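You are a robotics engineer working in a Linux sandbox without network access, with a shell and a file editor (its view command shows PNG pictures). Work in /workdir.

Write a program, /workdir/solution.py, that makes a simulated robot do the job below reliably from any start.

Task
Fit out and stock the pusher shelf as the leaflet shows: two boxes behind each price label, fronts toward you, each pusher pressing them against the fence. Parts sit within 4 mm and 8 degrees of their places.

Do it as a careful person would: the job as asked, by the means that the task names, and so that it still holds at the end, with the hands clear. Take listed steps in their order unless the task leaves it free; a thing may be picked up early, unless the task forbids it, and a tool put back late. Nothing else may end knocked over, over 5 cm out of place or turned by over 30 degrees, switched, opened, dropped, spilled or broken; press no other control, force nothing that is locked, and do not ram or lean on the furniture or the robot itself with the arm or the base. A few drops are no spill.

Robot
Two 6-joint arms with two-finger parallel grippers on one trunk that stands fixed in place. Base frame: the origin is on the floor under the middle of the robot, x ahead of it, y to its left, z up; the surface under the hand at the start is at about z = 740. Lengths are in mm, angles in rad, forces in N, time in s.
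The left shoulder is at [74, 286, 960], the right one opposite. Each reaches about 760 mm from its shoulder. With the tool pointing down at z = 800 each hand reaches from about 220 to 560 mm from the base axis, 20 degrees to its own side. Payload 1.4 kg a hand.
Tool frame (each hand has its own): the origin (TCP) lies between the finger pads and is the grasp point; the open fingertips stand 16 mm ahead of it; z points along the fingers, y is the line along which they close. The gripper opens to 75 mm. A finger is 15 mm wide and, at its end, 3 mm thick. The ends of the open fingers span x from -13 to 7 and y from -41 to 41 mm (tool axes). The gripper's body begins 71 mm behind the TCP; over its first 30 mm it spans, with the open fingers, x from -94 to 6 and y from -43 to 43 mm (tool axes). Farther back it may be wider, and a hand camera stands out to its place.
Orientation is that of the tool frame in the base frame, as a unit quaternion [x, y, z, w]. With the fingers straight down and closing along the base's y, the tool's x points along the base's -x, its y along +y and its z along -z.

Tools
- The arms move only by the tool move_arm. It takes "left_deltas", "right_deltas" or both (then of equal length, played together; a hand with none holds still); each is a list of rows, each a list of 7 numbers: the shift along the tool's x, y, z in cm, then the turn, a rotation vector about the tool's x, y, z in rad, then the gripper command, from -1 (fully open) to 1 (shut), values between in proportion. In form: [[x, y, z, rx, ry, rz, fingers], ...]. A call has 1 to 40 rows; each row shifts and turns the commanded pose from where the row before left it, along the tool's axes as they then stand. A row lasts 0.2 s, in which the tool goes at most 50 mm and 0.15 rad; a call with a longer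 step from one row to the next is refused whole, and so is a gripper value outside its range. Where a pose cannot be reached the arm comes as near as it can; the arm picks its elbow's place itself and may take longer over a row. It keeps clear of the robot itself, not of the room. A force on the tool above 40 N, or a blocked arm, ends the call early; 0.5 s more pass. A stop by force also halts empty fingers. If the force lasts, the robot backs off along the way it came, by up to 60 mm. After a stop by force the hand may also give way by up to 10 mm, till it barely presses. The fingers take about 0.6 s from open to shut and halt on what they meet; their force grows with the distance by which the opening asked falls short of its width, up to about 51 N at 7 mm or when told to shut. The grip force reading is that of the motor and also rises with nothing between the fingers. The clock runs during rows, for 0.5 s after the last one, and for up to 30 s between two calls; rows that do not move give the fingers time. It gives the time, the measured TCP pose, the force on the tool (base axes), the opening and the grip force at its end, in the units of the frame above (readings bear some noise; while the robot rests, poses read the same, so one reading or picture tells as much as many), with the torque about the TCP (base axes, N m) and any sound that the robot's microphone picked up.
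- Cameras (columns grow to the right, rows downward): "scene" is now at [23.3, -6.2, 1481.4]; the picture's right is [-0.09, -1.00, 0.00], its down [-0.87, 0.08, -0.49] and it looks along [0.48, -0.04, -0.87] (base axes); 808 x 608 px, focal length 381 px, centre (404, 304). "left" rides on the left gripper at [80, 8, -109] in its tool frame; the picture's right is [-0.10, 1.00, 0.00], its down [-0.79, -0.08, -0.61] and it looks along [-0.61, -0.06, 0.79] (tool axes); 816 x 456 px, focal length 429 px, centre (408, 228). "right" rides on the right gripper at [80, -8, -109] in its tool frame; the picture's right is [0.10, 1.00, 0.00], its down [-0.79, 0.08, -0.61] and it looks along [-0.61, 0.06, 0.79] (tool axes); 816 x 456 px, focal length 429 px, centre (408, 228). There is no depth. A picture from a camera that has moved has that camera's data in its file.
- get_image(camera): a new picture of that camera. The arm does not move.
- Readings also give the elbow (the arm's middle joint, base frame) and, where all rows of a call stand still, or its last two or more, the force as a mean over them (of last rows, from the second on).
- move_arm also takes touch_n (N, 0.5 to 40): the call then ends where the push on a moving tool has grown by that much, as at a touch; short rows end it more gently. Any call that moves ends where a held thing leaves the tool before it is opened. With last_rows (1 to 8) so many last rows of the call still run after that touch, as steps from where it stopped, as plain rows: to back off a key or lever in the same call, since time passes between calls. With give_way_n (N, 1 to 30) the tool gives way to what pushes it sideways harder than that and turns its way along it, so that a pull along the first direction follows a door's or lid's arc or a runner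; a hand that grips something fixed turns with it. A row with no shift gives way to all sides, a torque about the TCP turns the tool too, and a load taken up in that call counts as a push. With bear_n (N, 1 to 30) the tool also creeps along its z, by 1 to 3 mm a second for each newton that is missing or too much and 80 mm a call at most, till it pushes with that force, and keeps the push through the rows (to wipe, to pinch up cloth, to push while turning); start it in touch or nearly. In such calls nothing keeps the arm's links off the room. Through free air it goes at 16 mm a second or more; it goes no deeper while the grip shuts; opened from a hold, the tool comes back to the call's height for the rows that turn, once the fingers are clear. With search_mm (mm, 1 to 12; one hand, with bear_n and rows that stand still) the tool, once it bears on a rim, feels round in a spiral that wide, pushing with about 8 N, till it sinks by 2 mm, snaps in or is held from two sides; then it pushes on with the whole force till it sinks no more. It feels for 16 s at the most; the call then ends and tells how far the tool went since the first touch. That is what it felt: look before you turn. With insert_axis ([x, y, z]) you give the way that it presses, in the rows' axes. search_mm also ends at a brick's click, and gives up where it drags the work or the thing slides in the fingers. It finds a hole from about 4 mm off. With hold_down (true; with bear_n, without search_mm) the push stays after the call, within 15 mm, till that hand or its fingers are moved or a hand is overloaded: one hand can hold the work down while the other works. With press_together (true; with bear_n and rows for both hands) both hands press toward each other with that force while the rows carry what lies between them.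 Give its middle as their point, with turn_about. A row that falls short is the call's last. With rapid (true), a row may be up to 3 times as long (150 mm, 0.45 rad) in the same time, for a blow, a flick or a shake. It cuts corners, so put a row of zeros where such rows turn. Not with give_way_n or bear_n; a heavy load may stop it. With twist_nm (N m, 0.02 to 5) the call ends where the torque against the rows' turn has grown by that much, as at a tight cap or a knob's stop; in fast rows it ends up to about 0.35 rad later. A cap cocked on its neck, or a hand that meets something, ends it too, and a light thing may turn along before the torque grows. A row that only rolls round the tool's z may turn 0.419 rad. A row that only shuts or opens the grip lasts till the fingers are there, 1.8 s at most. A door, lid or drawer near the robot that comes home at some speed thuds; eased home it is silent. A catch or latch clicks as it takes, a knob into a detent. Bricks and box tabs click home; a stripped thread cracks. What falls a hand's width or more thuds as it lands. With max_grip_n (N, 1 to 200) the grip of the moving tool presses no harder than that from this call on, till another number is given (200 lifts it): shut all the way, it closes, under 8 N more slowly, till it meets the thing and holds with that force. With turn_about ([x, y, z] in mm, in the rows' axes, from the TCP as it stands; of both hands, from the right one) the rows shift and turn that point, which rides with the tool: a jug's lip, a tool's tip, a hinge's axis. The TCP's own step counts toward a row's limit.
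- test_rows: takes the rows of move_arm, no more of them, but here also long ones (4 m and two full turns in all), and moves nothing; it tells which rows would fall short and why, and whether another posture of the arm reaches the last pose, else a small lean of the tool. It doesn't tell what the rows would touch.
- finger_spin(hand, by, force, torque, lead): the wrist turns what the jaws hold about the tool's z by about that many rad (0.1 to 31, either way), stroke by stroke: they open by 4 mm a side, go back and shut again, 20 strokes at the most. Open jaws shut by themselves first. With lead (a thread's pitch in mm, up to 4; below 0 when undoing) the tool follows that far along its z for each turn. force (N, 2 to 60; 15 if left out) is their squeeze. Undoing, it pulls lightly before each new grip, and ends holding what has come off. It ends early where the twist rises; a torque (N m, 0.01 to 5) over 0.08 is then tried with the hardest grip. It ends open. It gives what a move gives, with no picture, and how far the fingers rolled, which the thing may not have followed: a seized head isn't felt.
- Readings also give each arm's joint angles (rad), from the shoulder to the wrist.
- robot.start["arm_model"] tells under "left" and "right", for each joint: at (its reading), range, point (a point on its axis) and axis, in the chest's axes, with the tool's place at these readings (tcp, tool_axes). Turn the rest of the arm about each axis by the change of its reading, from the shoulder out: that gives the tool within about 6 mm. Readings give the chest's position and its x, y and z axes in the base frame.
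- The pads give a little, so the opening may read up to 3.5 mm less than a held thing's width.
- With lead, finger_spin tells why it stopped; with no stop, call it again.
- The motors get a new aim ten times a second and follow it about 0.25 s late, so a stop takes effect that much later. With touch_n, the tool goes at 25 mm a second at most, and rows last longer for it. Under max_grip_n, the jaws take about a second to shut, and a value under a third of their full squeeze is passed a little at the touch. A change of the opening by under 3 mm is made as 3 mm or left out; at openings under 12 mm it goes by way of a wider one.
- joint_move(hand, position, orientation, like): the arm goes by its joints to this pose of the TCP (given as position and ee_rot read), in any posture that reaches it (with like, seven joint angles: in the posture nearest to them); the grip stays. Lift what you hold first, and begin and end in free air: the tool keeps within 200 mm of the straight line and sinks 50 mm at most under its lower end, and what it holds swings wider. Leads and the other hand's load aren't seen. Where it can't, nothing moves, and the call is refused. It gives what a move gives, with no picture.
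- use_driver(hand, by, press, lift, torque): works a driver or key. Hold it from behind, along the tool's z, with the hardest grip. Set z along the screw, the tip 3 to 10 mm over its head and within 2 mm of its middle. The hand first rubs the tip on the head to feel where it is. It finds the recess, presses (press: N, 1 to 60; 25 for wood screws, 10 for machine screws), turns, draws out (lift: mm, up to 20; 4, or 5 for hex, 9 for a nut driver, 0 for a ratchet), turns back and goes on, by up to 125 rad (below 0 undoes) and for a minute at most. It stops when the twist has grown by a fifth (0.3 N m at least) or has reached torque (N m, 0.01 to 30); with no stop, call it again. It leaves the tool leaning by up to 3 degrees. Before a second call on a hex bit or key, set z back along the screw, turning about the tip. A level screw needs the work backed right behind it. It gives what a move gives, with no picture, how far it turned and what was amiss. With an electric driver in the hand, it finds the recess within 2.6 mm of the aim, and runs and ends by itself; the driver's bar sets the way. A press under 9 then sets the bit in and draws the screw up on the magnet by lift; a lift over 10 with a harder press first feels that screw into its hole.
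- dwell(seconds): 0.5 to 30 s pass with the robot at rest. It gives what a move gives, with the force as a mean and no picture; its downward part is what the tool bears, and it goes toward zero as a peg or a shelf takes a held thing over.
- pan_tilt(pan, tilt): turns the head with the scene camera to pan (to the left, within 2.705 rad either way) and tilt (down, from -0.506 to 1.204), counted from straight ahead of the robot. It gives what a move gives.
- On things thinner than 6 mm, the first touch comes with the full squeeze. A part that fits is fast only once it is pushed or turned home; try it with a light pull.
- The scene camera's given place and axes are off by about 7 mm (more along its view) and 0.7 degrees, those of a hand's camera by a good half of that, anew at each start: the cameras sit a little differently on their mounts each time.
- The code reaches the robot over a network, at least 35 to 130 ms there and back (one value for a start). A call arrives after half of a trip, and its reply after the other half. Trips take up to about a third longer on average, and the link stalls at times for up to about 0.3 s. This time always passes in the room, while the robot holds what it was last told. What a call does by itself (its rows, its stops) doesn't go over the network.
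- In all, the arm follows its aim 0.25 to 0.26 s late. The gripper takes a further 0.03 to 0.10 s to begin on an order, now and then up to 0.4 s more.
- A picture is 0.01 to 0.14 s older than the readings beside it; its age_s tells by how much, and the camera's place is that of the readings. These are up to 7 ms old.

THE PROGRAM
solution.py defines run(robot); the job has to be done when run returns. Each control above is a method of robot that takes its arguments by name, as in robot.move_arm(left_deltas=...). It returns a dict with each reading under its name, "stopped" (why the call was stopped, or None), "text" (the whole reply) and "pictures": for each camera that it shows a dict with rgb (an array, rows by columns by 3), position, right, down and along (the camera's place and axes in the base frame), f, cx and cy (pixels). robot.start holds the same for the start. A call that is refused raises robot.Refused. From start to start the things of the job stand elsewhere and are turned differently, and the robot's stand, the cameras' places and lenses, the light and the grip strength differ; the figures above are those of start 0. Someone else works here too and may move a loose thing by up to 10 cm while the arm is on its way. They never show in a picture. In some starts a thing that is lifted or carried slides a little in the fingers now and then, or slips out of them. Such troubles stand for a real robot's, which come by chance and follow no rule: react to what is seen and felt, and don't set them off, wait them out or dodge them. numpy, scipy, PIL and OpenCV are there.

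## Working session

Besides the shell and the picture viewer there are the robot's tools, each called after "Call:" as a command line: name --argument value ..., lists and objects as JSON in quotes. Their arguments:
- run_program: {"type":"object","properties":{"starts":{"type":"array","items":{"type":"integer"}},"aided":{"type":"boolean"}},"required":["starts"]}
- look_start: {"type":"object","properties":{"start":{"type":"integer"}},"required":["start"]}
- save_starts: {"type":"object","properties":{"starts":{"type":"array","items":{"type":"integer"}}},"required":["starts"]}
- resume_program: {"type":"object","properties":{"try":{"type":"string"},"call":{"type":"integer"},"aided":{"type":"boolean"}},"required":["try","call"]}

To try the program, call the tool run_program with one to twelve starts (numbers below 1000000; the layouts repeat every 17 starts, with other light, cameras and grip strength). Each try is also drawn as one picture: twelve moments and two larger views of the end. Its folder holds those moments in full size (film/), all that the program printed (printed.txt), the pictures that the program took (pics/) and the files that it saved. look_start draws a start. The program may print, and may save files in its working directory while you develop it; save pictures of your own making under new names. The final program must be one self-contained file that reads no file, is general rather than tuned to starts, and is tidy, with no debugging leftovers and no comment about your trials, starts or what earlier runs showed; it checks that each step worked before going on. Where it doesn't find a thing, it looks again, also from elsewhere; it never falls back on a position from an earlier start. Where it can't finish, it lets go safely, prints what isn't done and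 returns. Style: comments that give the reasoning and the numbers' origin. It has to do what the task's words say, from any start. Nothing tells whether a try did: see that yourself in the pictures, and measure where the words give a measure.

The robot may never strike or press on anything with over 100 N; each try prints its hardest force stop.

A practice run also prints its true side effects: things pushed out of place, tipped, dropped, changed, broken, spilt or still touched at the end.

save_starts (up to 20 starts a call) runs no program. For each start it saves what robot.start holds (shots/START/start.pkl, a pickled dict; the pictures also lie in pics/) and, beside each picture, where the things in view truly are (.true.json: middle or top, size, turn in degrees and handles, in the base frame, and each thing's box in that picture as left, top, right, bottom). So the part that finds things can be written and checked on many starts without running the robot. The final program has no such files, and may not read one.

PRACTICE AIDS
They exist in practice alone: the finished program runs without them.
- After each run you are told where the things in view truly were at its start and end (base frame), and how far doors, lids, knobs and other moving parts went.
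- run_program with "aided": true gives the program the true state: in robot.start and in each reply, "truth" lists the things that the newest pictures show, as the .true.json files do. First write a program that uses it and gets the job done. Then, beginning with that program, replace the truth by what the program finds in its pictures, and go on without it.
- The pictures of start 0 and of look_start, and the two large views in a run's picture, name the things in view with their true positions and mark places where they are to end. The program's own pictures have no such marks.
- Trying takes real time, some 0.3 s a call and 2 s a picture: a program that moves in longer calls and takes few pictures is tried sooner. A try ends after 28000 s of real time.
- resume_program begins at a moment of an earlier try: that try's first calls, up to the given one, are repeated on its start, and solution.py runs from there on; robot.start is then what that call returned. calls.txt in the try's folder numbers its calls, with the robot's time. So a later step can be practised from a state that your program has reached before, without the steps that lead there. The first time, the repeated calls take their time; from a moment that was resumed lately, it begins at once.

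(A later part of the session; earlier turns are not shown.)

```bash
cd /workdir; cat src/b_shapes.py src/c_vision.py
```

```text
# ------------------------------------------------------------------ shapes

def block(x, y, z):
    return np.array(list(itertools.product(x, y, z)), float)


def across(outline, y):
    """Prism from an outline in x and z."""
    return np.array([(x, side, z) for x, z in outline for side in y], float)


class Shape:
    """A union of convex solids, each given by its corners. Faces of one tint that lie flush
    show no edge between them."""

    def __init__(self, solids, tints=None):
        planes, first, edges, tint, count = [], [], [], [], 0
        for k, corners in enumerate(solids):
            faces = ConvexHull(corners).equations
            faces = faces[np.unique(faces.round(4) + 0.0, axis=0, return_index=True)[1]]
            on = (np.abs(corners @ faces[:, :3].T + faces[:, 3]) < 1e-3).astype(int)
            edges += list(np.argwhere(np.triu(on @ on.T >= 2, 1)) + count)
            first.append(len(planes))
            planes += list(faces)
            tint += [tints[k] if tints else 0] * len(faces)
            count += len(corners)
        self.solids, self.corners = solids, np.vstack(solids)
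        self.planes, self.first, self.edges, self.tint = map(np.array, (planes, first, edges, tint))
        spans = np.abs(np.diff(self.corners[self.edges], axis=1)[:, 0])
        self.lengthwise = spans[:, 0] > 0.9 * np.linalg.norm(spans, axis=1)
        self.owner = np.searchsorted(self.first, np.arange(len(planes)), "right") - 1
        self.low, self.high = self.corners.min(0), self.corners.max(0)

    def hit(self, origin, rays):
        """How far along each ray the shape is met (inf: not at all), and on which face."""
        depth, face = np.full(len(rays), np.inf), np.zeros(len(rays), int)
        a, b = ((bound - origin) / (rays + 1e-12) for bound in (self.low - 1, self.high + 1))
        near = np.nonzero(np.minimum(a, b).max(1) < np.maximum(a, b).min(1))[0]
        if len(near):
            slope = rays[near] @ self.planes[:, :3].T + 1e-12
            reach = -(self.planes[:, :3] @ origin + self.planes[:, 3]) / slope
            inward = np.where(slope < 0, reach, -np.inf)
            enter = np.maximum.reduceat(inward, self.first, 1)
            leave = np.minimum.reduceat(np.where(slope > 0, reach, np.inf), self.first, 1)
            enter[(enter > leave) | (enter < 0)] = np.inf
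            depth[near] = enter.min(1)
            face[near] = np.where(self.owner == enter.argmin(1)[:, None], inward, -np.inf).argmax(1)
        return depth, face


# The kit's measures come from fitting these shapes to close pictures from all sides.
# Shelf axes: x away from the robot, y to the left, the origin on the table.
FLOOR, DECK = 10.0, 22.0                        # heights of the slots' floor and of the lanes
POCKET_X, POCKET_YS = 74, (163, 37, -89, -163)
FENCE_X, RIB_X = -19.2, -41.15
FENCE_FACE = FENCE_X + 1.8                      # where the boxes' fronts end up
LANES = {"rose": 100, "tea": -26, "plaster": -126}   # as the price labels read from the left
PUSHER_X, PUSHER_LOCK = -7.65, 134.5            # its plate at rest, and its way to the lock


def shelf_shape():
    wide, high = (-179.2, 179.2), (FLOOR, DECK)
    solids = [block((-48, 166.7), wide, (0, FLOOR)),
              block((RIB_X - 1, RIB_X + 1), (-160, 160), (FLOOR, 26.8))]
    solids += [block(x, wide, high) for x in ((-31.2, -26.4), (-12, -9.1), (156.7, 166.7))]
    solids += [block((-26.4, -12), (170.6 * s, 179.2 * s), high) for s in (-1, 1)]
    rims = [wide[1]] + [y + 9.4 * s for y in POCKET_YS for s in (1, -1)] + [wide[0]]
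    solids += [block((-9.1, 156.7), rims[k:k + 2], high) for k in range(0, 10, 2)]
    tracks = [block((-7, 153.7), (y - 5.9, y + 5.9), (DECK - 1, DECK + 0.05)) for y in LANES.values()]
    return Shape(solids + tracks, [0] * len(solids) + [1] * 3)


def pusher_shape():
    angles = (np.arange(8) + 0.5) * np.pi / 4
    spring = across(np.c_[15.45 + 12.1 * np.cos(angles), 39.5 + 12.1 * np.sin(angles)], (-10, 10))
    return Shape([block((-2.35, 2.35), (-21.4, 21.4), (23, 93.7)),
                  block((2.35, 31.35), (-15.9, 15.9), (23, 26.8)), spring], [0, 0, 1])


def slab(length, thickness, z):
    return block((-length / 2, length / 2), (-thickness / 2, thickness / 2), z)


# Loose things stand on z = 0 with their length along x; a printed front faces their -y.
SHAPES = {
    "shelf": shelf_shape(),
    "pusher": pusher_shape(),
    "leaflet": Shape([np.array([(x, y + back, z) for x in (-211, 211) for back in (0, 1)
                                for y, z in ((-84.4, 1), (66, 263))], float)]),
    "divider": Shape([slab(163, 16, (0, 12)),
                      across([(-80, 12), (80, 12), (80, 50), (66, 66), (-66, 66), (-80, 50)],
                             (-1.45, 1.45))]),
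    "fence": Shape([slab(340, 12, (0, 12)), slab(340, 3.6, (12, 46))]),
    "strip": Shape([slab(328, 10.8, (0, 30))]),
    "rose": Shape([slab(118, 42, (0, 82))]),
    "tea": Shape([slab(118, 42, (0, 82))]),
    "plaster": Shape([slab(66, 40, (0, 90))]),
    # What has fallen flat lies with its foot toward its -y.
    "fallen strip": Shape([slab(328, 30, (0, 10.8))]),
    "fallen rose": Shape([slab(118, 82, (0, 42))]),
    "fallen tea": Shape([slab(118, 82, (0, 42))]),
    "fallen plaster": Shape([slab(66, 90, (0, 40))]),
}

# Sections of a finger from the tip up: z, x range, y range outward from the pad's tip.
FINGER = [(14.8, (-5.6, 6.5), (0, 2.8)), (-12.1, (-29.3, 6.6), (0.8, 7.5)),
          (-48, (-52, 6.8), (1.9, 22.3)), (-63, (-92, 6.8), (2.3, 22.5))]


def finger_solids(opening):
    solids = []
    for s in (-1, 1):
        rings = [block(x, s * (opening / 2 + np.array(y)), [z]) for z, x, y in FINGER]
        solids += [np.vstack(rings[k:k + 2]) for k in range(3)]
    return solids


def hand_solids(opening):
    """Fingers, their slides, the gripper's body, its motor and the camera on its stick."""
    half = opening / 2 + 23
    return finger_solids(opening) + [
        block((-94, 7), (-half, half), (-72, -54)), block((-94, 6), (-43, 43), (-101, -71)),
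        block((-78, -10), (-34, 34), (-170, -101)), block((-10, 75), (-14, 14), (-128, -112)),
        block((68, 108), (-24, 24), (-140, -98))]


class Thing:
    """A shape at a pose T. C is the covariance of a twist in its own axes; None: it is fixed."""

    def __init__(self, kind, T, C=None, shape=None):
        self.kind, self.T, self.C, self.shape = kind, T, C, shape or SHAPES[kind]
        self.item = kind.removeprefix("fallen ")                # what it is, however it lies
        self.home = None                        # the step that has put it in its place
        self.inspected = False                  # whether a hand's camera has confirmed place and front

    def become(self, kind, T):
        self.kind, self.shape, self.T = kind, SHAPES[kind], T

    @property
    def on_shelf(self):
        return self.T[2, 3] > TABLE + FLOOR / 2


# ------------------------------------------------------------------ matching edges in pictures

def sample(image, uv):
    """An image's values at an array of pixel places."""
    flat = uv.reshape(-1, 2).astype(np.float32)
    grid = np.resize(flat, (len(flat) // 1024 + 1, 1024, 2))    # remap limits its map's sides
    found = cv2.remap(image, grid, None, cv2.INTER_CUBIC, borderMode=cv2.BORDER_REPLICATE)
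    return found.reshape(-1, image.shape[2])[:len(flat)].reshape(uv.shape[:-1] + image.shape[2:])


class View:
    """A picture, its camera's pose T with covariance C, and a mask of what the robot hides."""

    def __init__(self, picture):
        self.rgb = picture["rgb"]
        self.image = cv2.GaussianBlur(self.rgb.astype(np.float32), (0, 0), 0.6)
        self.f, self.centre = picture["f"], np.array([picture["cx"], picture["cy"]]) - 0.5
        u, _, v = np.linalg.svd(np.array([picture[k] for k in ("right", "down", "along")]).T)
        self.given = pose(picture["position"], u @ v)
        self.T, self.C = self.given, spread(6, 0.6)
        self.size = np.array(self.rgb.shape[1::-1])
        self.hidden = np.zeros(self.rgb.shape[:2], bool)

    def halved(self):
        half = copy.copy(self)
        half.image = cv2.resize(self.image, None, fx=0.5, fy=0.5, interpolation=cv2.INTER_AREA)
        half.f, half.centre, half.size = self.f / 2, self.centre / 2 - 0.25, self.size // 2
        half.hidden = self.hidden[::2, ::2].copy()
        return half

    def pixels(self, points):
        P = put(inv(self.T), points)
        return self.centre + self.f * P[..., :2] / np.maximum(P[..., 2:], 1)

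    def rays(self, uv):
        return np.c_[(uv - self.centre) / self.f, np.ones(len(uv))] @ self.T[:3, :3].T

    def on_level(self, uv, z):
        rays = self.rays(uv)
        return self.T[:3, 3] + rays * ((z - self.T[2, 3]) / np.minimum(rays[:, 2:], -1e-3))

    def shows(self, uv):
        ok = (uv > 4).all(-1) & (uv < self.size - 5).all(-1)
        ok[ok] = ~self.hidden[uv[ok][:, 1].astype(int), uv[ok][:, 0].astype(int)]
        return ok

    def cover(self, solids, margin=0):
        """Mask of the pixels that convex solids (corners in base axes) cover."""
        mask = np.zeros(self.hidden.shape, np.uint8)
        for corners in solids:
            P = put(inv(self.T), corners)
            front, back = P[P[:, 2] >= 8], P[P[:, 2] < 8]
            if len(front):
                share = (front[:, None, 2:] - 8) / (front[:, None, 2:] - back[:, 2:])
                P = np.vstack([front, (front[:, None] + share * (back - front[:, None])).reshape(-1, 3)])
                uv = self.centre + self.f * P[:, :2] / P[:, 2:]
                cv2.fillConvexPoly(mask, cv2.convexHull(uv.round().astype(np.int32)), 1)
        return cv2.dilate(mask, np.ones((2 * margin + 1,) * 2)) > 0

    def cast(self, uv, things):
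        """Depth, surface normal and surface number of what each pixel shows."""
        rays = self.rays(uv)
        depth, normal, surface = np.full(len(uv), 1e5), np.zeros((len(uv), 3)), np.full(len(uv), -1)
        for k, thing in enumerate(things):
            R = thing.T[:3, :3]
            d, face = thing.shape.hit((self.T[:3, 3] - thing.T[:3, 3]) @ R, rays @ R)
            m = d < depth
            depth[m], normal[m] = d[m], thing.shape.planes[face[m], :3] @ R.T
            surface[m] = 2 * k + thing.shape.tint[face[m]]
        return depth, normal, surface

    def edges(self, thing, things, gap=6):
        """Points on the visible edges of a thing: edge number, place in the thing's axes,
        pixel, and the edge's normal in the picture (pointing outward on the outline)."""
        A, B = (thing.shape.corners[thing.shape.edges[:, k]] for k in (0, 1))
        M = inv(self.T) @ thing.T
        scale = self.f / np.maximum(put(M, (A + B) / 2)[:, 2], 100)
        count = np.clip(np.linalg.norm(B - A, axis=1) * scale / gap + 0.5, 0, 200).astype(int)
        edge = np.repeat(np.arange(len(count)), count)
        share = (np.arange(len(edge)) - np.repeat(np.cumsum(count) - count, count) + 0.5) / count[edge]
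        X = A[edge] + (B - A)[edge] * share[:, None]
        P, along = put(M, X), (B - A)[edge] @ M[:3, :3].T
        z = np.maximum(P[:, 2:], 1)
        uv = self.centre + self.f * P[:, :2] / z
        tangent = along[:, :2] - P[:, :2] / z * along[:, 2:]
        length = np.linalg.norm(tangent, axis=1, keepdims=True) + 1e-9
        n = tangent[:, ::-1] * [-1, 1] / length
        ok = (z[:, 0] > 30) & self.shows(uv) & ((length * self.f / z)[:, 0] > 4)
        edge, X, z, uv, n = edge[ok], X[ok], z[ok, 0], uv[ok], n[ok]
        # An edge shows where the rays just beside it meet different surfaces, one of them at it.
        (d1, n1, s1), (d2, n2, s2) = (self.cast(uv + k * n, things) for k in (-0.03, 0.03))
        ok = np.abs(np.minimum(d1, d2) - z) < 0.6 + 0.002 * z
        ok &= (s1 != s2) | ((n1 * n2).sum(1) < 0.95) | (np.abs(d1 - d2) > 4)
        n = n * np.where(d1 > d2, -1, 1)[:, None]
        twins = np.unique(np.c_[uv[ok] / 2, 2 * n[ok] ** 2].round(), axis=0, return_index=True)[1]
        ok = np.nonzero(ok)[0][np.sort(twins)]
        return edge[ok], X[ok], uv[ok], n[ok], np.abs(d1 - d2)[ok] > 1e4

    def steps(self, uv, n, reach):
        """Brightness steps along each normal: their offsets, and strengths from 0 to 1."""
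        k = np.arange(-reach - 1.5, reach + 1.6, 0.5)
        line = uv[:, None] + k[:, None] * n[:, None]
        beside = (n[:, ::-1] * [1, -1])[:, None]
        profile = sum(sample(self.image, line + a * beside) for a in (-3, -1.5, 0, 1.5, 3)) / 5
        # The root evens out light and shade; a change of hue counts more than one of brightness.
        root = 22 * np.sqrt(np.maximum(profile, 1))
        change = root[:, 2:] - root[:, :-2]
        slope = np.hypot(change.mean(2), 2.5 * change.std(2))
        a, b, c = slope[:, :-2], slope[:, 1:-1], slope[:, 2:]
        peak = (b > a) & (b >= c) & (b > 2)         # grain alone gives steps of about 1
        offset = k[2:-2] + 0.25 * peak * (a - c) / np.minimum(a - 2 * b + c, -1e-6)
        return offset, peak * b / (b + 5)

    def edge_field(self, blur):
        """Per pixel, the doubled direction of the brightness slope, saturating with its size."""
        root = np.sqrt(np.maximum(self.image, 0))
        gx, gy = (cv2.Sobel(root, cv2.CV_32F, *order) / 8 for order in ((1, 0), (0, 1)))
        xx, yy, xy = ((a * b).mean(2) for a, b in ((gx, gx), (gy, gy), (gx, gy)))
        field = np.dstack([xx - yy, 2 * xy]) / (xx + yy + 0.2 ** 2)[..., None]
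        field[self.hidden] = 0
        return cv2.GaussianBlur(field, (0, 0), blur)


def doubled(n):
    return np.stack([n[..., 0] ** 2 - n[..., 1] ** 2, 2 * n[..., 0] * n[..., 1]], -1)


def fit(view, used, things, widths=(4, 2.5, 1.5, 1, 0.7), outline_only=False, expected={}):
    """Move the camera and the loose things among `used`, as far as their covariances allow, until
    their edges lie on the picture's. Each round looks for steps within a narrower width (pixels).
    Updates poses and covariances; returns for each thing how well its edges match (0 to 1) and
    how many points of them show. `expected` holds poses to stay near, if not those to start from."""
    free = [view] + [t for t in used if t.C is not None]
    starts, size = [expected.get(b, b.T) for b in free], 6 * len(free)
    prior = np.zeros((size, size))
    for k, b in enumerate(free):
        prior[6 * k:6 * k + 6, 6 * k:6 * k + 6] = np.linalg.inv(b.C + spread(1e-3, 1e-4))
    for width in widths:
        parts = []
        for k, thing in enumerate(used):
            edge, X, uv, n, outline = view.edges(thing, things)
            if outline_only:
                edge, X, uv, n = edge[outline], X[outline], uv[outline], n[outline]
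            M = inv(view.T) @ thing.T
            P = put(M, X)
            slope = view.f / P[:, 2:] * np.c_[n, -(n * P[:, :2]).sum(1) / P[:, 2]]
            J = np.zeros((len(X), size))
            J[:, :6] = -np.c_[slope, np.cross(P, slope)]
            if thing.C is not None:
                at, own = 6 * free.index(thing), slope @ M[:3, :3]
                J[:, at:at + 6] = np.c_[own, np.cross(X, own)]
            # Points on one edge share their errors, so a long edge counts less than its points.
            trust = 1 / (2 + np.bincount(edge)[edge] / 10)
            parts.append((J, uv, n, trust, 2 * k + thing.shape.lengthwise[edge]))
        J, uv, n, trust, group = (np.concatenate(column) for column in zip(*parts))
        offset, strength = view.steps(uv, n, int(2 * width + 2))
        moved = np.concatenate([untwist(inv(T) @ b.T) for T, b in zip(starts, free)])
        x, each = np.zeros(size), np.arange(len(J))
        for _ in range(5):
            match = strength * np.exp(-0.5 * ((offset - (J @ x)[:, None]) / width) ** 2)
            best = match.argmax(1)
            weighted = J.T * (match[each, best] * trust / width ** 2)
            H = weighted @ J + prior
            x = np.linalg.solve(H, weighted @ offset[each, best] - prior @ moved)
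        for k, b in enumerate(free):
            b.T = b.T @ twist(x[6 * k:6 * k + 6])
    C = np.linalg.inv(H)
    for k, b in enumerate(free):
        b.C = C[6 * k:6 * k + 6, 6 * k:6 * k + 6]
    # A thing that lies off along its length still matches on its long edges, so they and the
    # others are rated apart. A group of very few points takes the rating of all.
    sums, counts = (np.bincount(group, w, 2 * len(used)).reshape(-1, 2) for w in (match[each, best], None))
    mean = sums.sum(1) / np.maximum(counts.sum(1), 1)
    return np.sqrt(((sums + 3 * mean[:, None]) / (counts + 3)).prod(1)), counts.sum(1)


def aim_camera(view, used, things, reach, rolls, tries=5):
    """Fit a camera whose pose is too uncertain for `fit` alone: slide the expected edges over the
    picture by up to `reach` pixels at several rolls, and refine the best few places."""
    found = [view.edges(t, things, 12) for t in used]
    X = np.vstack([put(t.T, f[1]) for t, f in zip(used, found)])
    direction = doubled(np.vstack([f[3] for f in found]))
    if len(X) < 10:
        return 0.0
    T0, C0, pad = view.T, view.C, reach + 80
    field = np.pad(view.edge_field(2.5), ((pad, pad), (pad, pad), (0, 0)))
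    depth, places = np.median(put(inv(T0), X)[:, 2]), []
    for roll in rolls:
        view.T = T0 @ turn(2, roll * DEG)
        at = view.pixels(X).round().astype(int).clip(-70, view.size + 70) + pad
        score = sum(field[v - reach:v + reach + 1:3, u - reach:u + reach + 1:3] @ d
                    for (u, v), d in zip(at, direction)).astype(np.float32)
        for j, i in np.argwhere(score == cv2.dilate(score, np.ones((3, 3)))):
            du, dv = (3 * i - reach) / view.f, (3 * j - reach) / view.f
            # The camera is off both in place and in direction; let each explain a part.
            step = np.r_[-0.3 * depth * du, -0.3 * depth * dv, 0, 0.65 * dv, -0.65 * du, 0]
            places.append((score[j, i], view.T @ twist(step)))
    results = []
    for _, T in sorted(places, key=lambda p: -p[0])[:tries]:
        view.T, view.C = T, C0
        match, counts = fit(view, used, things, (5, 3, 2, 1.2, 0.7))
        results.append((match @ counts / max(counts.sum(), len(X)), view.T))
    match, view.T = max(results, key=lambda r: r[0])
    view.C = C0
    return match


def locate(view, thing, things, mm, degrees, tries=3):
    """Find a thing near its pose, within so many mm and degrees on the level: score a grid of
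    poses, and fit the best few. The camera stays. Returns the match and the number of points."""
    T0, camera = thing.T, (view.T, view.C)
    _, X, _, n, _ = view.edges(thing, things, 8)
    if len(X) < 8:
        return 0.0, 0
    pixel = np.median(put(inv(view.T) @ T0, X)[:, 2]) / view.f
    step = max(2 * pixel, mm / 9)
    shifts = np.arange(-mm, mm + 0.1, step)
    angles = np.linspace(-degrees, degrees, 2 * int(degrees * DEG * thing.shape.high[0] / step) + 3) * DEG
    grid = np.meshgrid(shifts, shifts, angles, indexing="ij")
    poses = pose(T0[:3, 3]) @ standing(*grid, 0) @ pose(R=T0[:3, :3])
    uv = view.pixels(put_all(poses, X))
    u, v = np.moveaxis(uv.round().astype(int).clip(0, view.size - 1), -1, 0)
    score = (view.edge_field(0.6 * step / pixel)[v, u] * doubled(n)).sum(-1).mean(-1)
    score -= 0.02 * (grid[0] ** 2 + grid[1] ** 2) / mm ** 2
    peaks = np.flatnonzero(score == maximum_filter(score, 3))
    results = []
    for k in peaks[np.argsort(-score.flat[peaks])[:tries]]:
        thing.T, thing.C = poses.reshape(-1, 4, 4)[k], spread((mm / 2, mm / 2, 0), (0, 0, degrees / 2))
        view.T, view.C = camera
        match, counts = fit(view, [thing], things, (2.5, 1.5, 1, 0.7), expected={thing: T0})
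        results.append((match[0] * min(1, counts[0] * 6 / (len(X) * 8)), counts[0], thing.T))
    view.T, view.C = camera
    match, count, thing.T = max(results, key=lambda r: r[0])
    return match, count


class Likeness:
    """How a thing looks in the fingers as it is taken, to follow it if it slides. It is seen almost
    edge on and printed lines run close to its edges, which would mislead a fit of its shape.
    All poses are in the tool's axes."""

    BLURS = (4, 2, 0.8)
    FREEDOM = np.array([10, 0.5, 10, 0.5 * DEG, 10 * DEG, 0.5 * DEG])     # the pads leave it three ways to go

    def __init__(self, view, seat, shape, grip, opening):
        self.view, self.grip = view, grip
        view.T = seat
        view.hidden = view.cover(hand_solids(opening)[6:8], 4)
        grown = [put(grip, solid + 0.7 * np.sign(solid - solid.mean(0))) for solid in shape.solids]
        uv = 2.0 * np.random.default_rng(0).permutation(np.indices(view.size // 2).T.reshape(-1, 2))
        in_sight = [Thing("held", pose(), shape=Shape(solids)) for solids in (grown, finger_solids(opening))]
        depth, _, surface = view.cast(uv, in_sight)
        on = np.flatnonzero((surface == 0) & view.shows(uv))[:3000]
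        self.points = seat[:3, 3] + view.rays(uv[on]) * depth[on, None]
        self.fields = self.fields_of(view)

    def fields_of(self, view):
        view.hidden = self.view.hidden
        return [view.edge_field(blur) for blur in self.BLURS]

    def seen(self, field, slides, count=None):
        """For each slide, the field at the thing's points, as one vector of unit length."""
        values = sample(field, self.view.pixels(put_all(slides, self.points[:count]))).reshape(len(slides), -1)
        return values / (np.linalg.norm(values, axis=1, keepdims=True) + 1e-6)

    def polish(self, fields, slide):
        """Gauss-Newton steps toward the likest slide near this one. Returns its likeness and it."""
        u, nudges, pull = untwist(slide) / self.FREEDOM, np.tile([0.02, 0.2], 3), 0.06 ** 2
        for old, new in zip(self.fields[1:], fields[1:]):
            wanted = self.seen(old, pose()[None])[0]
            for _ in range(6):
                trials = u + np.vstack([np.zeros(6), np.diag(nudges), -np.diag(nudges)])
                values = self.seen(new, np.array([twist(v * self.FREEDOM) for v in trials]))
                J = (values[1:7] - values[7:]) / (2 * nudges[:, None])
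                u = u + np.linalg.solve(J @ J.T + pull * np.eye(6), 1.3 * J @ (wanted - values[0]) - pull * u)
        return values[0] @ wanted - pull / 2 * u @ u, twist(u * self.FREEDOM)

    def follow(self, view):
        """How alike the thing looks in a later picture (0 to 1), and its pose there."""
        fields, grid = self.fields_of(copy.copy(view)), np.mgrid[-12:13:2, -8:21:2, -44:45:2]
        slides = (shift(grid[0], 0, grid[1]) @ turn(1, grid[2] * DEG)).reshape(-1, 4, 4)
        wanted = self.seen(self.fields[0], pose()[None], 400)[0]
        score = in_parts(lambda part: self.seen(fields[0], part, 400) @ wanted, slides)
        score = score.reshape(grid.shape[1:]) - 0.001 * np.linalg.norm(grid, axis=0)
        peaks = np.flatnonzero(score == maximum_filter(score, 3))
        starts = [pose(), *slides[peaks[np.argsort(-score.flat[peaks])[:2]]]]
        likeness, slide = max((self.polish(fields, start) for start in starts), key=lambda r: r[0])
        return likeness, twist(untwist(slide) * [1, 0, 1, 0, 1, 0]) @ self.grip
```

```bash
cd /workdir; cat src/d_arm.py; cat dev/drop.py; cat dev/feet.py; cat dev/log.py; cat dev/data.py
```

```text
# ------------------------------------------------------------------ the arms

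class Trouble(Exception):
    """A step went wrong in a way that a fresh look and another try may mend."""


def check(condition, trouble):
    if not condition:
        raise Trouble(trouble)


class Arm:
    """One arm, steered by its true poses. Its errors are learnt with a Kalman filter: the seat of
    its base (6 numbers), joint offsets (6), sag per torque (6) and the camera's seat (6)."""

    SAG = np.array([0, 0.06, 0.12, 1.0, 1.0, 0]) * DEG          # usual values, per N m
    SCATTER = spread(0.5, 0.15)                                 # what the model leaves unexplained
    DRIFT = np.diag(np.r_[[0.4] * 3, np.zeros(6), [0.1 * DEG] * 3, np.zeros(12)] ** 2)   # with each swing

    def __init__(self, robot, name):
        self.robot, self.name, self.side = robot, name, SIDE[name]
        self.held, self.grip, self.likeness = None, None, None  # a thing, its pose in the tool, its looks
        self.gripped, self.release = 0.0, 0.0                   # the openings that hold it and let it go
        self.swung = False                                      # whether it hangs loosely in the fingers
        self.load = 0.0                                         # kg
        self.mishaps = collections.Counter()                    # per grip, so that retries vary
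        self.strain = np.zeros(6)                               # by how much moves have fallen short
        self.forget()
        self.take(robot.start)
        self.fingers = -1.0
        self.mount = inv(self.read) @ View(robot.start["pictures"][name]).given

    def forget(self):
        """Start from the errors that the robot's description leads one to expect."""
        self.calibrated = False
        self.x = np.r_[np.zeros(12), self.SAG, np.zeros(6)]
        self.P = np.diag(np.r_[[12] * 3, [0.7 * DEG] * 3, np.array([1, 1, 1, 3, 3, 3]) * DEG,
                               0.7 * self.SAG + 1e-5, 3, 3, 5, [0.3 * DEG] * 3] ** 2)

    def take(self, reply):
        """Note the readings. The joint angles tell the tool's turn more finely than ee_rot."""
        angles = np.delete(reply[self.name + "_joint angles"], 2)
        self.read = pose(reply[self.name + "_position"], links(self.side, angles)[3][:3, :3])
        self.q = solve_joints(self.side, self.read)
        self.opening = reply[self.name + "_gripper_width"]
        self.stopped = reply["stopped"]

    def base(self, x):
        seat = shift(60, 300 * self.side, 900)
        return seat @ twist(x[:6]) @ inv(seat)

    def joint_errors(self, q, x):
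        return x[6:12] + x[12:18] * gravity_torques(self.side, q, self.load)

    def true_links(self, q, x=None):
        x = self.x if x is None else x
        return [self.base(x) @ T for T in links(self.side, q + self.joint_errors(q, x))]

    @property
    def T(self):
        """The tool's true pose."""
        return self.true_links(self.q)[3]

    @property
    def camera_seat(self):
        return self.mount @ twist(self.x[18:])

    def joints_for(self, T):
        """The readings at which the tool is truly at T."""
        q = solve_joints(self.side, inv(self.base(self.x)) @ T)
        return q - self.joint_errors(q - self.x[6:12], self.x)

    def room(self, T):
        return joint_room(self.joints_for(T))

    def solids(self):
        """Rough hulls of the whole arm, for masking it in pictures."""
        *joints, tool = self.true_links(self.q)
        ball = block(*[(-48, 48)] * 3)
        balls = [put(T, ball) for T in joints + [tool @ shift(*-TCP)]]
        return ([np.vstack(balls[k:k + 2]) for k in range(3)]
                + [put(tool, s) for s in hand_solids(self.opening)])

    # ---- learning

    def place(self, view, doubt=0):
        """Give a hand picture the pose and covariance that follow from what is known of the arm."""
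        def camera(x):
            return self.true_links(q, x)[3] @ self.mount @ twist(x[18:])

        q = solve_joints(self.side, view.given @ inv(self.mount))
        view.T, view.P = camera(self.x), self.P + doubt * self.DRIFT
        view.slopes = np.array([untwist(inv(view.T) @ camera(self.x + d)) for d in 1e-5 * np.eye(24)]).T * 1e5
        view.C = view.slopes @ view.P @ view.slopes.T + self.SCATTER
        view.expected = view.T, view.C

    def look(self):
        view = View(self.robot.get_image(camera=self.name)["pictures"][self.name])
        self.place(view)
        tool = view.T @ inv(self.camera_seat)
        view.hidden = view.cover([put(tool, s) for s in hand_solids(self.opening)[:8]], 4)
        return view

    def learn(self, view):
        """Take over what a fit against the shelf has told about the camera's pose."""
        T0, C0 = view.expected
        gain = view.P @ view.slopes.T @ np.linalg.inv(C0)
        self.x = self.x + gain @ untwist(inv(T0) @ view.T)
        self.P = view.P - gain @ (C0 - view.C) @ gain.T

    def find_fingers(self):
        """Learn the camera's seat from the fingers' outline."""
        view = self.look()
        view.hidden[:] = False
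        view.hidden[335:] = True                # below this row the slides join the outline
        # The fingers are the darkest thing in sight; clipping the rest removes its edges.
        view.T = self.camera_seat
        inside = view.cover(finger_solids(self.opening)) & ~view.hidden
        view.image = np.minimum(view.image, 1.7 * np.percentile(view.image[inside], 60))
        fingers = Thing("fingers", pose(), shape=Shape(finger_solids(self.opening)))
        T0, view.C = view.T, self.P[18:, 18:].copy()
        C0 = view.C
        for widths in ((20, 14, 10, 7, 5, 3), (2, 1.2, 0.7)):
            # Wide rounds only bring the outline near; the covariance must not hold them back.
            view.C = C0 * (25 if widths[0] > 2 else 1)
            match = fit(view, [fingers], [fingers], widths, outline_only=True)[0][0]
        if match > 0.45:
            C = view.C + spread(0.2, 0.05)
            gain = self.P[:, 18:] @ np.linalg.inv(C0)
            self.x = self.x + gain @ untwist(inv(T0) @ view.T)
            self.P = self.P - gain @ (C0 - C) @ gain.T
        note("   fingers", match)

    def hold(self, thing, grip, release):
        """Note that the fingers hold a thing at this pose in the tool, and how it looks there."""
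        self.held, self.grip, self.release, self.gripped, self.swung = thing, grip, release, self.opening, False
        self.likeness = Likeness(self.look(), self.camera_seat, thing.shape, grip, self.opening)
        note("   bias", "opening", self.opening)

    def check_grip(self, view):
        """Follow a slide of the held thing, if it is larger than the scatter of what is seen."""
        likeness, seen = self.likeness.follow(view)
        corners = self.held.shape.corners
        moved = np.linalg.norm(put(seen, corners) - put(self.grip, corners), axis=1).max()
        note("   slide", tw(seen @ inv(self.likeness.grip))[[0, 2, 4]], moved, likeness)
        if likeness > 0.3 and moved > (1.5 if self.held.kind in LANES else 0.035 * corners.max()):
            self.grip = seen
        self.swung |= likeness < 0.3 or abs(self.turned()) > 12 * DEG
        self.held.T = self.T @ self.grip

    def turned(self):
        """The angle by which the held thing has turned between the pads."""
        return untwist(self.grip @ inv(self.likeness.grip))[4]

    def tool_for(self, T):
        """The tool's pose that leaves the held thing at T. One that hangs loosely turns back by
        itself as it is set down."""
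        return T @ inv(turn(1, -self.turned() * self.swung) @ self.grip)

    # ---- moving

    def rows_through(self, readings, step):
        """Rows that lead from the first reading through the others, at most `step` mm each."""
        rows, (at, *readings) = [], readings
        for T in readings:
            v = untwist(inv(at) @ T)
            n = int(max(np.linalg.norm(v[:3]) / step, np.linalg.norm(v[3:]) / 0.14)) + 1
            for k in range(n):
                along = twist(v * k / n)[:3, :3].T @ v[:3]
                rows.append([*(along / n / 10), *(v[3:] / n), self.fingers])
            at = T
        return rows

    def play(self, rows, **options):
        rows = [[float(number) for number in row] for row in rows]
        for k in range(0, len(rows), 40):
            self.take(self.robot.move_arm(**{self.name + "_deltas": rows[k:k + 40]}, **options))
            if thing := self.held:
                thing.T = self.T @ self.grip
                if self.opening < 0.5 * self.gripped:
                    self.held, self.load = None, 0.0
                    thing.T = standing(*thing.T[:2, 3], yaw_of(thing.T))
                    thing.home, thing.inspected = None, False
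                    raise Trouble(f"the {thing.kind} has slipped out of the fingers")
            if self.stopped:
                break
        return self.stopped

    def still(self, count=1):
        return [[0, 0, 0, 0, 0, 0, self.fingers]] * count

    def move(self, *poses, step=30, **options):
        """Straight moves through true poses. Returns why it stopped early, or None."""
        q = self.joints_for(np.array(poses))
        check(joint_room(q).min() > -0.02, "the way leads out of reach")
        readings = [self.read, *links(self.side, q)[3]]
        stopped = self.play(self.rows_through(readings, step), **options)
        self.strain = np.zeros(6) if stopped else self.strain + untwist(inv(self.read) @ readings[-1])
        return stopped

    def relax(self):
        """Take back what the moves since the last `settle` have fallen short by, so that the tool
        no longer presses on what stopped it."""
        self.play(self.rows_through([self.read, self.read @ twist(-self.strain)], 10))
        self.strain = np.zeros(6)

    def swing(self, *courses):
        """Move through series of postures; with a load more slowly. The arm trails its aim by a
        quarter of a second, so it waits two rows at each corner lest it cut it."""
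        readings, most = [self.read], np.array([42, 0.125]) * (0.6 if self.held else 1)     # mm and rad a row
        self.P = self.P + self.DRIFT
        for postures in courses:
            T = links(self.side, postures)[3]
            steps = np.linalg.norm(np.reshape([untwist(d) for d in inv(T[:-1]) @ T[1:]], (-1, 2, 3)), axis=2)
            rows = np.r_[0, (steps / most).max(1).cumsum()]
            marks = np.r_[np.linspace(0, rows[-1], int(rows[-1]) + 2)[1:], rows[-1], rows[-1]]
            readings += list(links(self.side, np.transpose([np.interp(marks, rows, q) for q in postures.T]))[3])
        return self.play(self.rows_through(readings[:-2], 49)) or self.rest()

    def rest(self):
        """Wait until the tool stands still: after a swing the joints may still be catching up."""
        for _ in range(6):
            before = self.read
            if self.play(self.still()) or np.abs(self.read - before).max() < 0.5:
                break
            note("   RESTING", np.abs(self.read - before).max())
        return self.stopped

    def miss(self, T):
        """How far the tool is from T: mm and degrees."""
        v = untwist(inv(self.T) @ T)
        return np.linalg.norm(v[:3]), np.linalg.norm(v[3:]) / DEG

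    def settle(self, T, mm=0.7, degrees=0.3, tries=4):
        """Friction leaves the tool short of its command; add the rest until it is there."""
        for _ in range(tries):
            if np.all(np.less(self.miss(T), (mm, degrees))) or self.move(T):
                break
        self.strain = np.zeros(6)

    def open_to(self, width, **options):
        self.fingers = float(np.clip(1 - width / 37.5, -1, 1))
        return self.play(self.still(2), **options)

# ---- lets the strip go at a random moment of its carry, again and again
import random
DROPS, WHAT = 6, ("strip",)
def truth_of(job, item):
    job.park(job.arms); job.robot.get_image(camera="scene")
    return [(t["centre"], t["yaw"], t["tilt"]) for t in SPY.truth or [] if KINDS.get(t["name"]) == item]

class Done(Exception): pass
_seat = Worker.seat_part
def seat_part(self, arm, stop):
    global DROPS
    if arm.held.kind in WHAT:
        if DROPS == 0:
            print("fine"); self.put_back(arm); raise Done
        DROPS -= 1
        if DROPS % 2:
            T = shift(random.uniform(-8, 0), random.uniform(-6, 6), random.uniform(19, 40)) @ stop.T
            self.glide(arm, arm.tool_for(T))
        else:
            p = Planner([arm], arm.held, self.world.solids(without=arm.held), self.world.ground)
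            for _ in range(3000):
                S = standing(random.uniform(self.world.shelf.T[0, 3] - 170, 600), random.uniform(-300, 300), random.uniform(0, 6.3))
                T = shift(z=12) @ S @ turn(0, random.choice((-32, 32)) * DEG)
                if p.others.gap(S, own_points("fallen strip") * [1, 2, 1], WIDE) > -1 and put(S, own_points("strip"))[:, 0].min() > self.world.shelf.T[0, 3] - 185 and arm.room(arm.tool_for(T)) > 0.2 and p.access(arm, arm.tool_for(T), RISE, 30) < np.inf: break
            else: T = shift(-60, 0, 10) @ stop.T @ turn(0, -32 * DEG)
            self.go(arm, arm.tool_for(shift(z=40) @ T)); self.glide(arm, arm.tool_for(T))
        print("drop at", SPY.calls, DROPS % 2)
        held, arm.held = arm.held, None
        arm.open_to(30); arm.move(arm.T @ shift(z=-30)); arm.held = held; arm.open_to(0); arm.play(arm.still(3))
    return _seat(self, arm, stop)
Worker.seat_part = seat_part
_stand = Worker.rescue
def rescue(self, thing):
    print("  up", SPY.calls, thing.kind[:2], show(thing.T)[[0, 1, 2, 5]].round(), truth_of(self, thing.item))
    return _stand(self, thing)
Worker.rescue = rescue
_stages = Job.stages_left
Job.stages_left = lambda self: [s for s in _stages(self) if "divider 1" not in s] if self.world else []
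_attempt = Job.attempt
FAILS = [0]
def attempt(self, name, action):
    ok = _attempt(self, name, action)
    if name != "looking round":
        FAILS[0] = 0 if ok else FAILS[0] + 1
        self.tries.clear()
        if FAILS[0] > 3 or SPY.calls > 1200: print("given up", truth_of(self, WHAT[0])); raise Done
    return ok
Job.attempt = attempt
_run2 = run
def run(robot):
    with contextlib.suppress(Done): _run2(robot)
exec(open('/workdir/dev/data.py').read())
def looks(run):
    f=open(run+'/looks.pkl','rb'); L=[]
    try:
        while 1: L.append(pickle.load(f))
    except EOFError: pass
    return L
def cases(pattern):
    for run in sorted(glob.glob(pattern)):
        pics=sorted([p for p in glob.glob(run+'/pics/*.png') if not p.split('/')[-1].startswith('000')],key=lambda p:int(p.split('/')[-1].split('_')[0]))
        for l in looks(run):
            if l['wanted'] is None or not l['before'][l['wanted']][0].startswith('fallen'): continue
            things=[Thing(b[0],T) for b,T in zip(l['before'],l['after'])]
            v=View(picture(pics[l['pic']-1])); v.T=l['T']
            v.hidden=v.cover([put(v.T@inv(l['arm']['mount']@twist(l['arm']['x'][18:])),s) for s in hand_solids(l['arm']['opening'])[:8]],4)
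            yield run,l['call'],v,things[l['wanted']],things
if __name__=='__main__':
    tiles=[]
    for run,call,v,t,things in cases('runs/034_*'):
        long,half,top=t.shape.high; eye=put(inv(t.T),v.T[:3,3]); side=np.sign(eye[1])
        x=np.arange(-60,60,0.75)*-side; z=np.arange(44,-2,-0.75)
        P=put(t.T,block(x,[side*half],z)); im=sample(v.image,v.pixels(P)).reshape(len(x),len(z),3).transpose(1,0,2)
        im=np.clip(im*1.4,0,255).astype(np.uint8).copy()
        cv2.putText(im,f"{run[-2:]} {call} {abs(eye[1]-side*half)/np.linalg.norm(eye):.2f}",(0,9),0,0.3,(255,255,0))
        tiles.append(im)
    tiles=tiles[::max(1,len(tiles)//96)][:112]
    while len(tiles)%8: tiles.append(tiles[0]*0)
    Image.fromarray(np.vstack([np.hstack(tiles[k:k+8]) for k in range(0,len(tiles),8)])).save('/tmp/a.png')

# ---- logging for practice runs
LOG = open("log.txt", "w", buffering=1)
LOOKS = open("looks.pkl", "wb")
def note(*a):
    if a[0] == "   bias": SPY.bias_pic = SPY.pics
    if a[0] == "   found" and a[2] > 0.5: return
    print(f"[{SPY.calls} {SPY.clock:.0f}]", *[np.round(x, 2) if isinstance(x, (float, np.ndarray)) else x for x in a], file=LOG)

class Spy:
    """Counts calls and keeps the last truth."""
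    def __init__(s, robot):
        s.robot, s.start, s.Refused = robot, robot.start, robot.Refused
        s.pics = s.bias_pic = 0
        s.calls, s.clock, s.truth, s.frame = 0, 0, robot.start.get("truth"), None
    def __getattr__(s, name):
        def call(**k):
            r = getattr(s.robot, name)(**k)
            s.calls += 1; s.clock = r.get("clock", s.clock)
            if name == "get_image": s.truth = r.get("truth"); s.pics += 1
            said = [l for l in r["text"].split("\n") if l and not l.startswith(("left_", "right_", "chest", "head", "clock", "left joints", "right joints", "stops so far"))]
            if name != "get_image" and (said or r["stopped"]): note("   SAID", r["stopped"], said)
            return r
        return call

def true_of(thing, beyond=0):
    c = [t for t in SPY.truth or [] if KINDS.get(t["name"]) == thing.item]
    if not c: return None
    T = SPY.frame @ thing.T
    mid = put(T, (thing.shape.low + thing.shape.high) / 2)
    t = min(c, key=lambda t: np.linalg.norm(np.array(t["centre"]) - mid))
    yaw = t["yaw"] + (90 if thing.kind == "divider" else 0) - yaw_of(T) / DEG
    yaw = (yaw + 180) % 360 - 180 if thing.kind not in ("divider", "fence") and thing.inspected else (yaw + 90) % 180 - 90
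    tilt = np.degrees(np.arccos(min(1, T[2, 2]))); d = (np.array(t['centre']) - mid) @ T[:3, :3]
    if max(np.abs(d).max(), abs(yaw)) < beyond: return None
    return f"true-est {d.round(1)} dyaw {yaw:.1f} tilt {t['tilt']} (est {tilt:.0f})"

def keep(view, world, flip):
    Image.fromarray(overlay(view, world.things, k=1, flip=flip)).save(f"o{SPY.calls:04d}.jpg", quality=88)

_sight = Worker.sight
def sight(self, arm, wanted=None, reach=9):
    x0 = arm.T
    w = self.world; before = [(t.kind, t.T, t.home, t.inspected) for t in w.things]; state = {k: v for k, v in arm.__dict__.items() if k not in ("robot", "held", "mishaps", "likeness")}
    view = _sight(self, arm, wanted, reach)
    pickle.dump(dict(call=SPY.calls, pic=SPY.pics, before=before, after=[t.T for t in w.things], arm=state, T=view.T, C=view.C, truth=SPY.truth, frame=SPY.frame, reach=reach, bias_pic=SPY.bias_pic,
                     wanted=w.things.index(wanted) if wanted else None, held=w.things.index(arm.held) if arm.held else None), LOOKS); LOOKS.flush()
    t = wanted or arm.held
    note("  look", arm.name[0], " ".join(f"{k.kind[:2]}{m:.2f}/{c}" for k, (m, c) in view.found.items() if c > 15), "corr", tw(inv(x0) @ arm.T), true_of(t) if t else "", f"w={arm.opening}")
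    keep(view, self.world, True)
    return view
Worker.sight = sight

_survey = Job.survey
def survey(self):
    view = _survey(self)
    w = self.world
    if SPY.truth:
        if SPY.frame is None:
            # rigid map from my world frame to the true one, from the parts
            A = np.array([t.T[:2, 3] for t in w.parts]); tr = true_things(SPY.truth)
            B = np.array([min((u for u in tr if u.kind == t.kind), key=lambda u: np.linalg.norm(u.T[:2, 3] - t.T[:2, 3])).T[:2, 3] for t in w.parts])
            a, b = A - A.mean(0), B - B.mean(0); yaw = np.arctan2((a[:, 0] * b[:, 1] - a[:, 1] * b[:, 0]).sum(), (a * b).sum())
            S = shift(*B.mean(0)) @ turn(2, yaw) @ shift(*-A.mean(0)) @ w.shelf.T
            S = standing(round((S[0, 3] - 6) / 50) * 50 + 6, round(S[1, 3] / 50) * 50, 0)
            SPY.frame = S @ inv(w.shelf.T); note("shelf", show(w.shelf.T), show(S))
        for t in SPY.truth:
            if t.get("tilt", 0) > 3 and t["name"] != "leaflet": note("TILTED", t)
        for t in w.parts:
            s = true_of(t, 4)
            if s: note("  OFF", t.kind, t.home, s)
    note("survey: pushers", [round(w.travel(k), 1) for k in LANES], "missing", w.missing())
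    keep(view, w, False)
    return view
Job.survey = survey

_run = run
def run(robot):
    global SPY
    SPY = Spy(robot); t0 = time.time()
    try:
        _run(SPY)
    finally:
        print("real", round(time.time() - t0), "cpu", round(time.process_time()), "calls", SPY.calls)

_work_note = note
def dump(job, name):
    w = job.world
    d = dict(arms=[{k: v for k, v in a.__dict__.items() if k not in ("robot", "held", "mishaps", "likeness")} for a in job.arms],
             shelf=w.shelf.T, leaflet=w.leaflet.T, pushers={k: p.T for k, p in w.pushers.items()}, ground=w.ground,
             parts=[(t.kind, t.T, t.home, t.inspected) for t in w.parts], frame=SPY.frame)
    pickle.dump(d, open(name, "wb"))
_survey2 = Job.survey
def survey2(self):
    view = _survey2(self)
    dump(self, f"s{SPY.calls:04d}.pkl")
    return view
Job.survey = survey2

import faulthandler, resource
FAULT = open("fault.txt", "w"); faulthandler.enable(FAULT)
_survey3 = Job.survey
def survey3(self):
    note("   rss", resource.getrusage(resource.RUSAGE_SELF).ru_maxrss // 1024)
    return _survey3(self)
Job.survey = survey3
import sys,pickle,glob,json,re
sys.path.insert(0,'/workdir/dev')
exec(open('/workdir/dev/lib.py').read()+open('/workdir/dev/dbg.py').read())
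from layouts import *
from mont import mont
SH={0:(456,-50),1:(506,100),2:(406,50),3:(456,-50),4:(456,0),5:(506,50),6:(456,-100),7:(506,0),8:(406,-50),9:(406,0),10:(506,-100),11:(506,50),12:(406,0),13:(356,-50),14:(456,100),15:(406,50),16:(506,0)}
def note(*a): pass
def picture(path):
    d=json.load(open(path[:-4]+'.json')); d['rgb']=np.array(Image.open(path).convert('RGB')); return d
def sets():
    for d in sorted(glob.glob('/workdir/runs/*')):
        if int(d.split('/')[-1][:3])<12: continue
        f=sorted(glob.glob(d+'/pics/*_scene.png'),key=lambda p:int(p.split('/')[-1].split('_')[0]))
        if len(f)>1:
            s=int(d.split('start')[1]); yield s,d,picture(f[1])
def truth_world(s):
    tr=layout(s%17); shelf=Thing('shelf',standing(*SH[s%17],0))
    return shelf,[Thing('pusher',shelf.T@shift(PUSHER_X,y)) for y in LANES.values()],true_things(tr)
def load_world(path):
    d=pickle.load(open(path,'rb')); w=World.__new__(World)
    w.shelf,w.leaflet,w.ground=Thing('shelf',d['shelf']),Thing('leaflet',d['leaflet']),d['ground']
    w.pushers={k:Thing('pusher',T) for k,T in d['pushers'].items()}; w.parts=[]
    for kind,T,home,fk in d['parts']:
        t=Thing(kind,T); t.home,t.inspected=home,fk; w.parts.append(t)
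    return w,d
def surveys(run):
    """(call, state file, picture file) of each survey of a run"""
    return [(int(s[-8:-4]),s,p) for s,p in zip(sorted(glob.glob(run+'/s[0-9]*.pkl')),sorted(glob.glob(run+'/pics/*_scene.png'),key=lambda p:int(p.split('/')[-1].split('_')[0]))[1:])]

class Replay:
    def __init__(s,n): s.start=FakeRobot(n).start; s.pic=None
    def get_image(s,camera): return {'pictures':{camera:s.pic}}
def load_arms(d,n):
    r=Replay(n%17); arms=[Arm(r,k) for k in SIDE]
    for a,st in zip(arms,d['arms']): a.__dict__.update({k:v for k,v in st.items() if k!='mishaps'})
    return r,arms
```

```bash
cd /workdir; for r in runs/039_*; do echo == $r; cat $r/printed.txt | cut -c1-200 | head -60; done
```

```text
== runs/039_start1
drop at 166 1
price strip: the strip has slipped out of the fingers
  up 178 fa [421. 107. 740.  88.] [([434.0, 95.0, 745.0], -92.0, 90)]
drop at 269 0
price strip: the strip has slipped out of the fingers
  up 281 fa [350.  55. 740.  86.] [([363.0, 43.0, 745.0], 85.0, 90)]
drop at 372 1
price strip: the strip has slipped out of the fingers
  up 385 fa [407. 111. 740.  90.] [([421.0, 99.0, 745.0], -90.0, 90)]
drop at 473 0
price strip: the strip has slipped out of the fingers
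  up 485 fa [358.  25. 740.  90.] [([371.0, 14.0, 745.0], -91.0, 90)]
drop at 571 1
price strip: the strip has slipped out of the fingers
  up 584 fa [428. 108. 740.  90.] [([440.0, 96.0, 745.0], -90.0, 90)]
  up 606 fa [420. 123. 740.  91.] [([433.0, 111.0, 745.0], -90.0, 90)]
drop at 698 0
price strip: the strip has slipped out of the fingers
  up 710 fa [315. -17. 740.  89.] [([328.0, -28.0, 745.0], -91.0, 90)]
fine
real 855 cpu 272 calls 797
== runs/039_start13
drop at 152 1
price strip: the strip has slipped out of the fingers
  up 164 fa [272. -54. 740.  89.] [([279.0, -47.0, 745.0], -90.0, 90)]
drop at 285 0
price strip: the strip has slipped out of the fingers
  up 299 fa [ 244. -223.  740.  -94.] [([253.0, -216.0, 745.0], 86.0, 90)]
drop at 413 1
price strip: the strip has slipped out of the fingers
  up 425 fa [271. -58. 740.  91.] [([277.0, -51.0, 745.0], -89.0, 90)]
drop at 545 0
price strip: the strip has slipped out of the fingers
  up 558 fa [260. -60. 740.  92.] [([266.0, -53.0, 745.0], -88.0, 90)]
drop at 675 1
price strip: the strip has slipped out of the fingers
  up 687 fa [272. -58. 740. -91.] [([279.0, -51.0, 745.0], -90.0, 90)]
drop at 772 0
price strip: the strip has slipped out of the fingers
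  up 785 fa [267. -58. 740. -90.] [([274.0, -51.0, 745.0], -89.0, 90)]
fine
real 875 cpu 259 calls 878
== runs/039_start2
drop at 167 1
price strip: the strip has slipped out of the fingers
  up 185 fa [372.  61. 740.  90.] [([365.0, 46.0, 774.0], -90.0, 3)]
price strip: no room to stand the strip up
  up 192 fa [372.  43. 740.  90.] [([365.0, 46.0, 774.0], -90.0, 3)]
price strip: no room to stand the strip up
  up 200 fa [372.  40. 740.  90.] [([365.0, 46.0, 774.0], -90.0, 3)]
price strip: no room to stand the strip up
given up [([365.0, 46.0, 774.0], -90.0, 3)]
real 356 cpu 117 calls 204
== runs/039_start6
drop at 149 1
price strip: the strip has slipped out of the fingers
  up 208 st [425. -99. 740. -89.] [([415.0, -96.0, 774.0], -90.0, 3)]
price strip: no room to stand the strip up
  up 262 st [ 436. -107.  740.   91.] [([415.0, -96.0, 774.0], -90.0, 3)]
price strip: no room to stand the strip up
  up 269 st [433. -95. 750.  92.] [([415.0, -96.0, 774.0], -90.0, 3)]
price strip: no room to stand the strip up
given up [([415.0, -96.0, 774.0], -90.0, 3)]
real 453 cpu 159 calls 273
== runs/039_start7
drop at 197 1
price strip: the strip has slipped out of the fingers
  up 210 fa [426.   6. 740.  88.] [([420.0, -1.0, 745.0], -92.0, 90)]
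drop at 296 0
price strip: the strip has slipped out of the fingers
  up 308 fa [ 363. -122.  740.   96.] [([357.0, -129.0, 745.0], -84.0, 90)]
price strip: the fallen strip has slipped out of the fingers
  up 335 fa [361. -85. 740.  78.] [([355.0, -92.0, 745.0], -101.0, 90)]
drop at 458 1
price strip: the strip has slipped out of the fingers
  up 471 fa [447.   4. 740.  90.] [([440.0, -3.0, 745.0], -90.0, 90)]
  up 496 fa [431.  32. 740.  90.] [([424.0, 25.0, 745.0], -90.0, 90)]
drop at 590 0
price strip: the strip has slipped out of the fingers
  up 602 fa [361.  -7. 740.  86.] [([355.0, -14.0, 745.0], -94.0, 90)]
drop at 725 1
price strip: the strip has slipped out of the fingers
looking round: not found standing on the table: strip
looking round: not found standing on the table: strip
looking round: not found standing on the table: strip
Not done: price strip, lock the rose pusher, lock the tea pusher, lock the plaster pusher, front tea box, front plaster box, front rose box, back tea box, back plaster box, back rose box, release the 
real 994 cpu 334 calls 942
== runs/039_start9
drop at 202 1
price strip: the strip has slipped out of the fingers
  up 215 fa [336.  10. 740.  88.] [([329.0, 4.0, 745.0], -92.0, 90)]
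drop at 305 0
price strip: the strip has slipped out of the fingers
  up 317 fa [286. -20. 740.  83.] [([279.0, -25.0, 745.0], -97.0, 90)]
drop at 430 1
price strip: the strip has slipped out of the fingers
  up 443 fa [327.   5. 740.  90.] [([320.0, -1.0, 745.0], -90.0, 90)]
drop at 566 0
price strip: the strip has slipped out of the fingers
  up 578 fa [292.  54. 740.  81.] [([285.0, 48.0, 745.0], 81.0, 90)]
drop at 660 1
price strip: the strip has slipped out of the fingers
  up 672 fa [337.   4. 740.  89.] [([330.0, -2.0, 745.0], -91.0, 90)]
price strip: the fingers met something
  up 701 fa [337.   4. 740.  89.] [([330.0, -2.0, 745.0], -91.0, 90)]
drop at 788 0
price strip: the strip has slipped out of the fingers
  up 800 fa [284. -20. 740. -87.] [([278.0, -26.0, 745.0], -87.0, 90)]
fine
real 1032 cpu 361 calls 931
```

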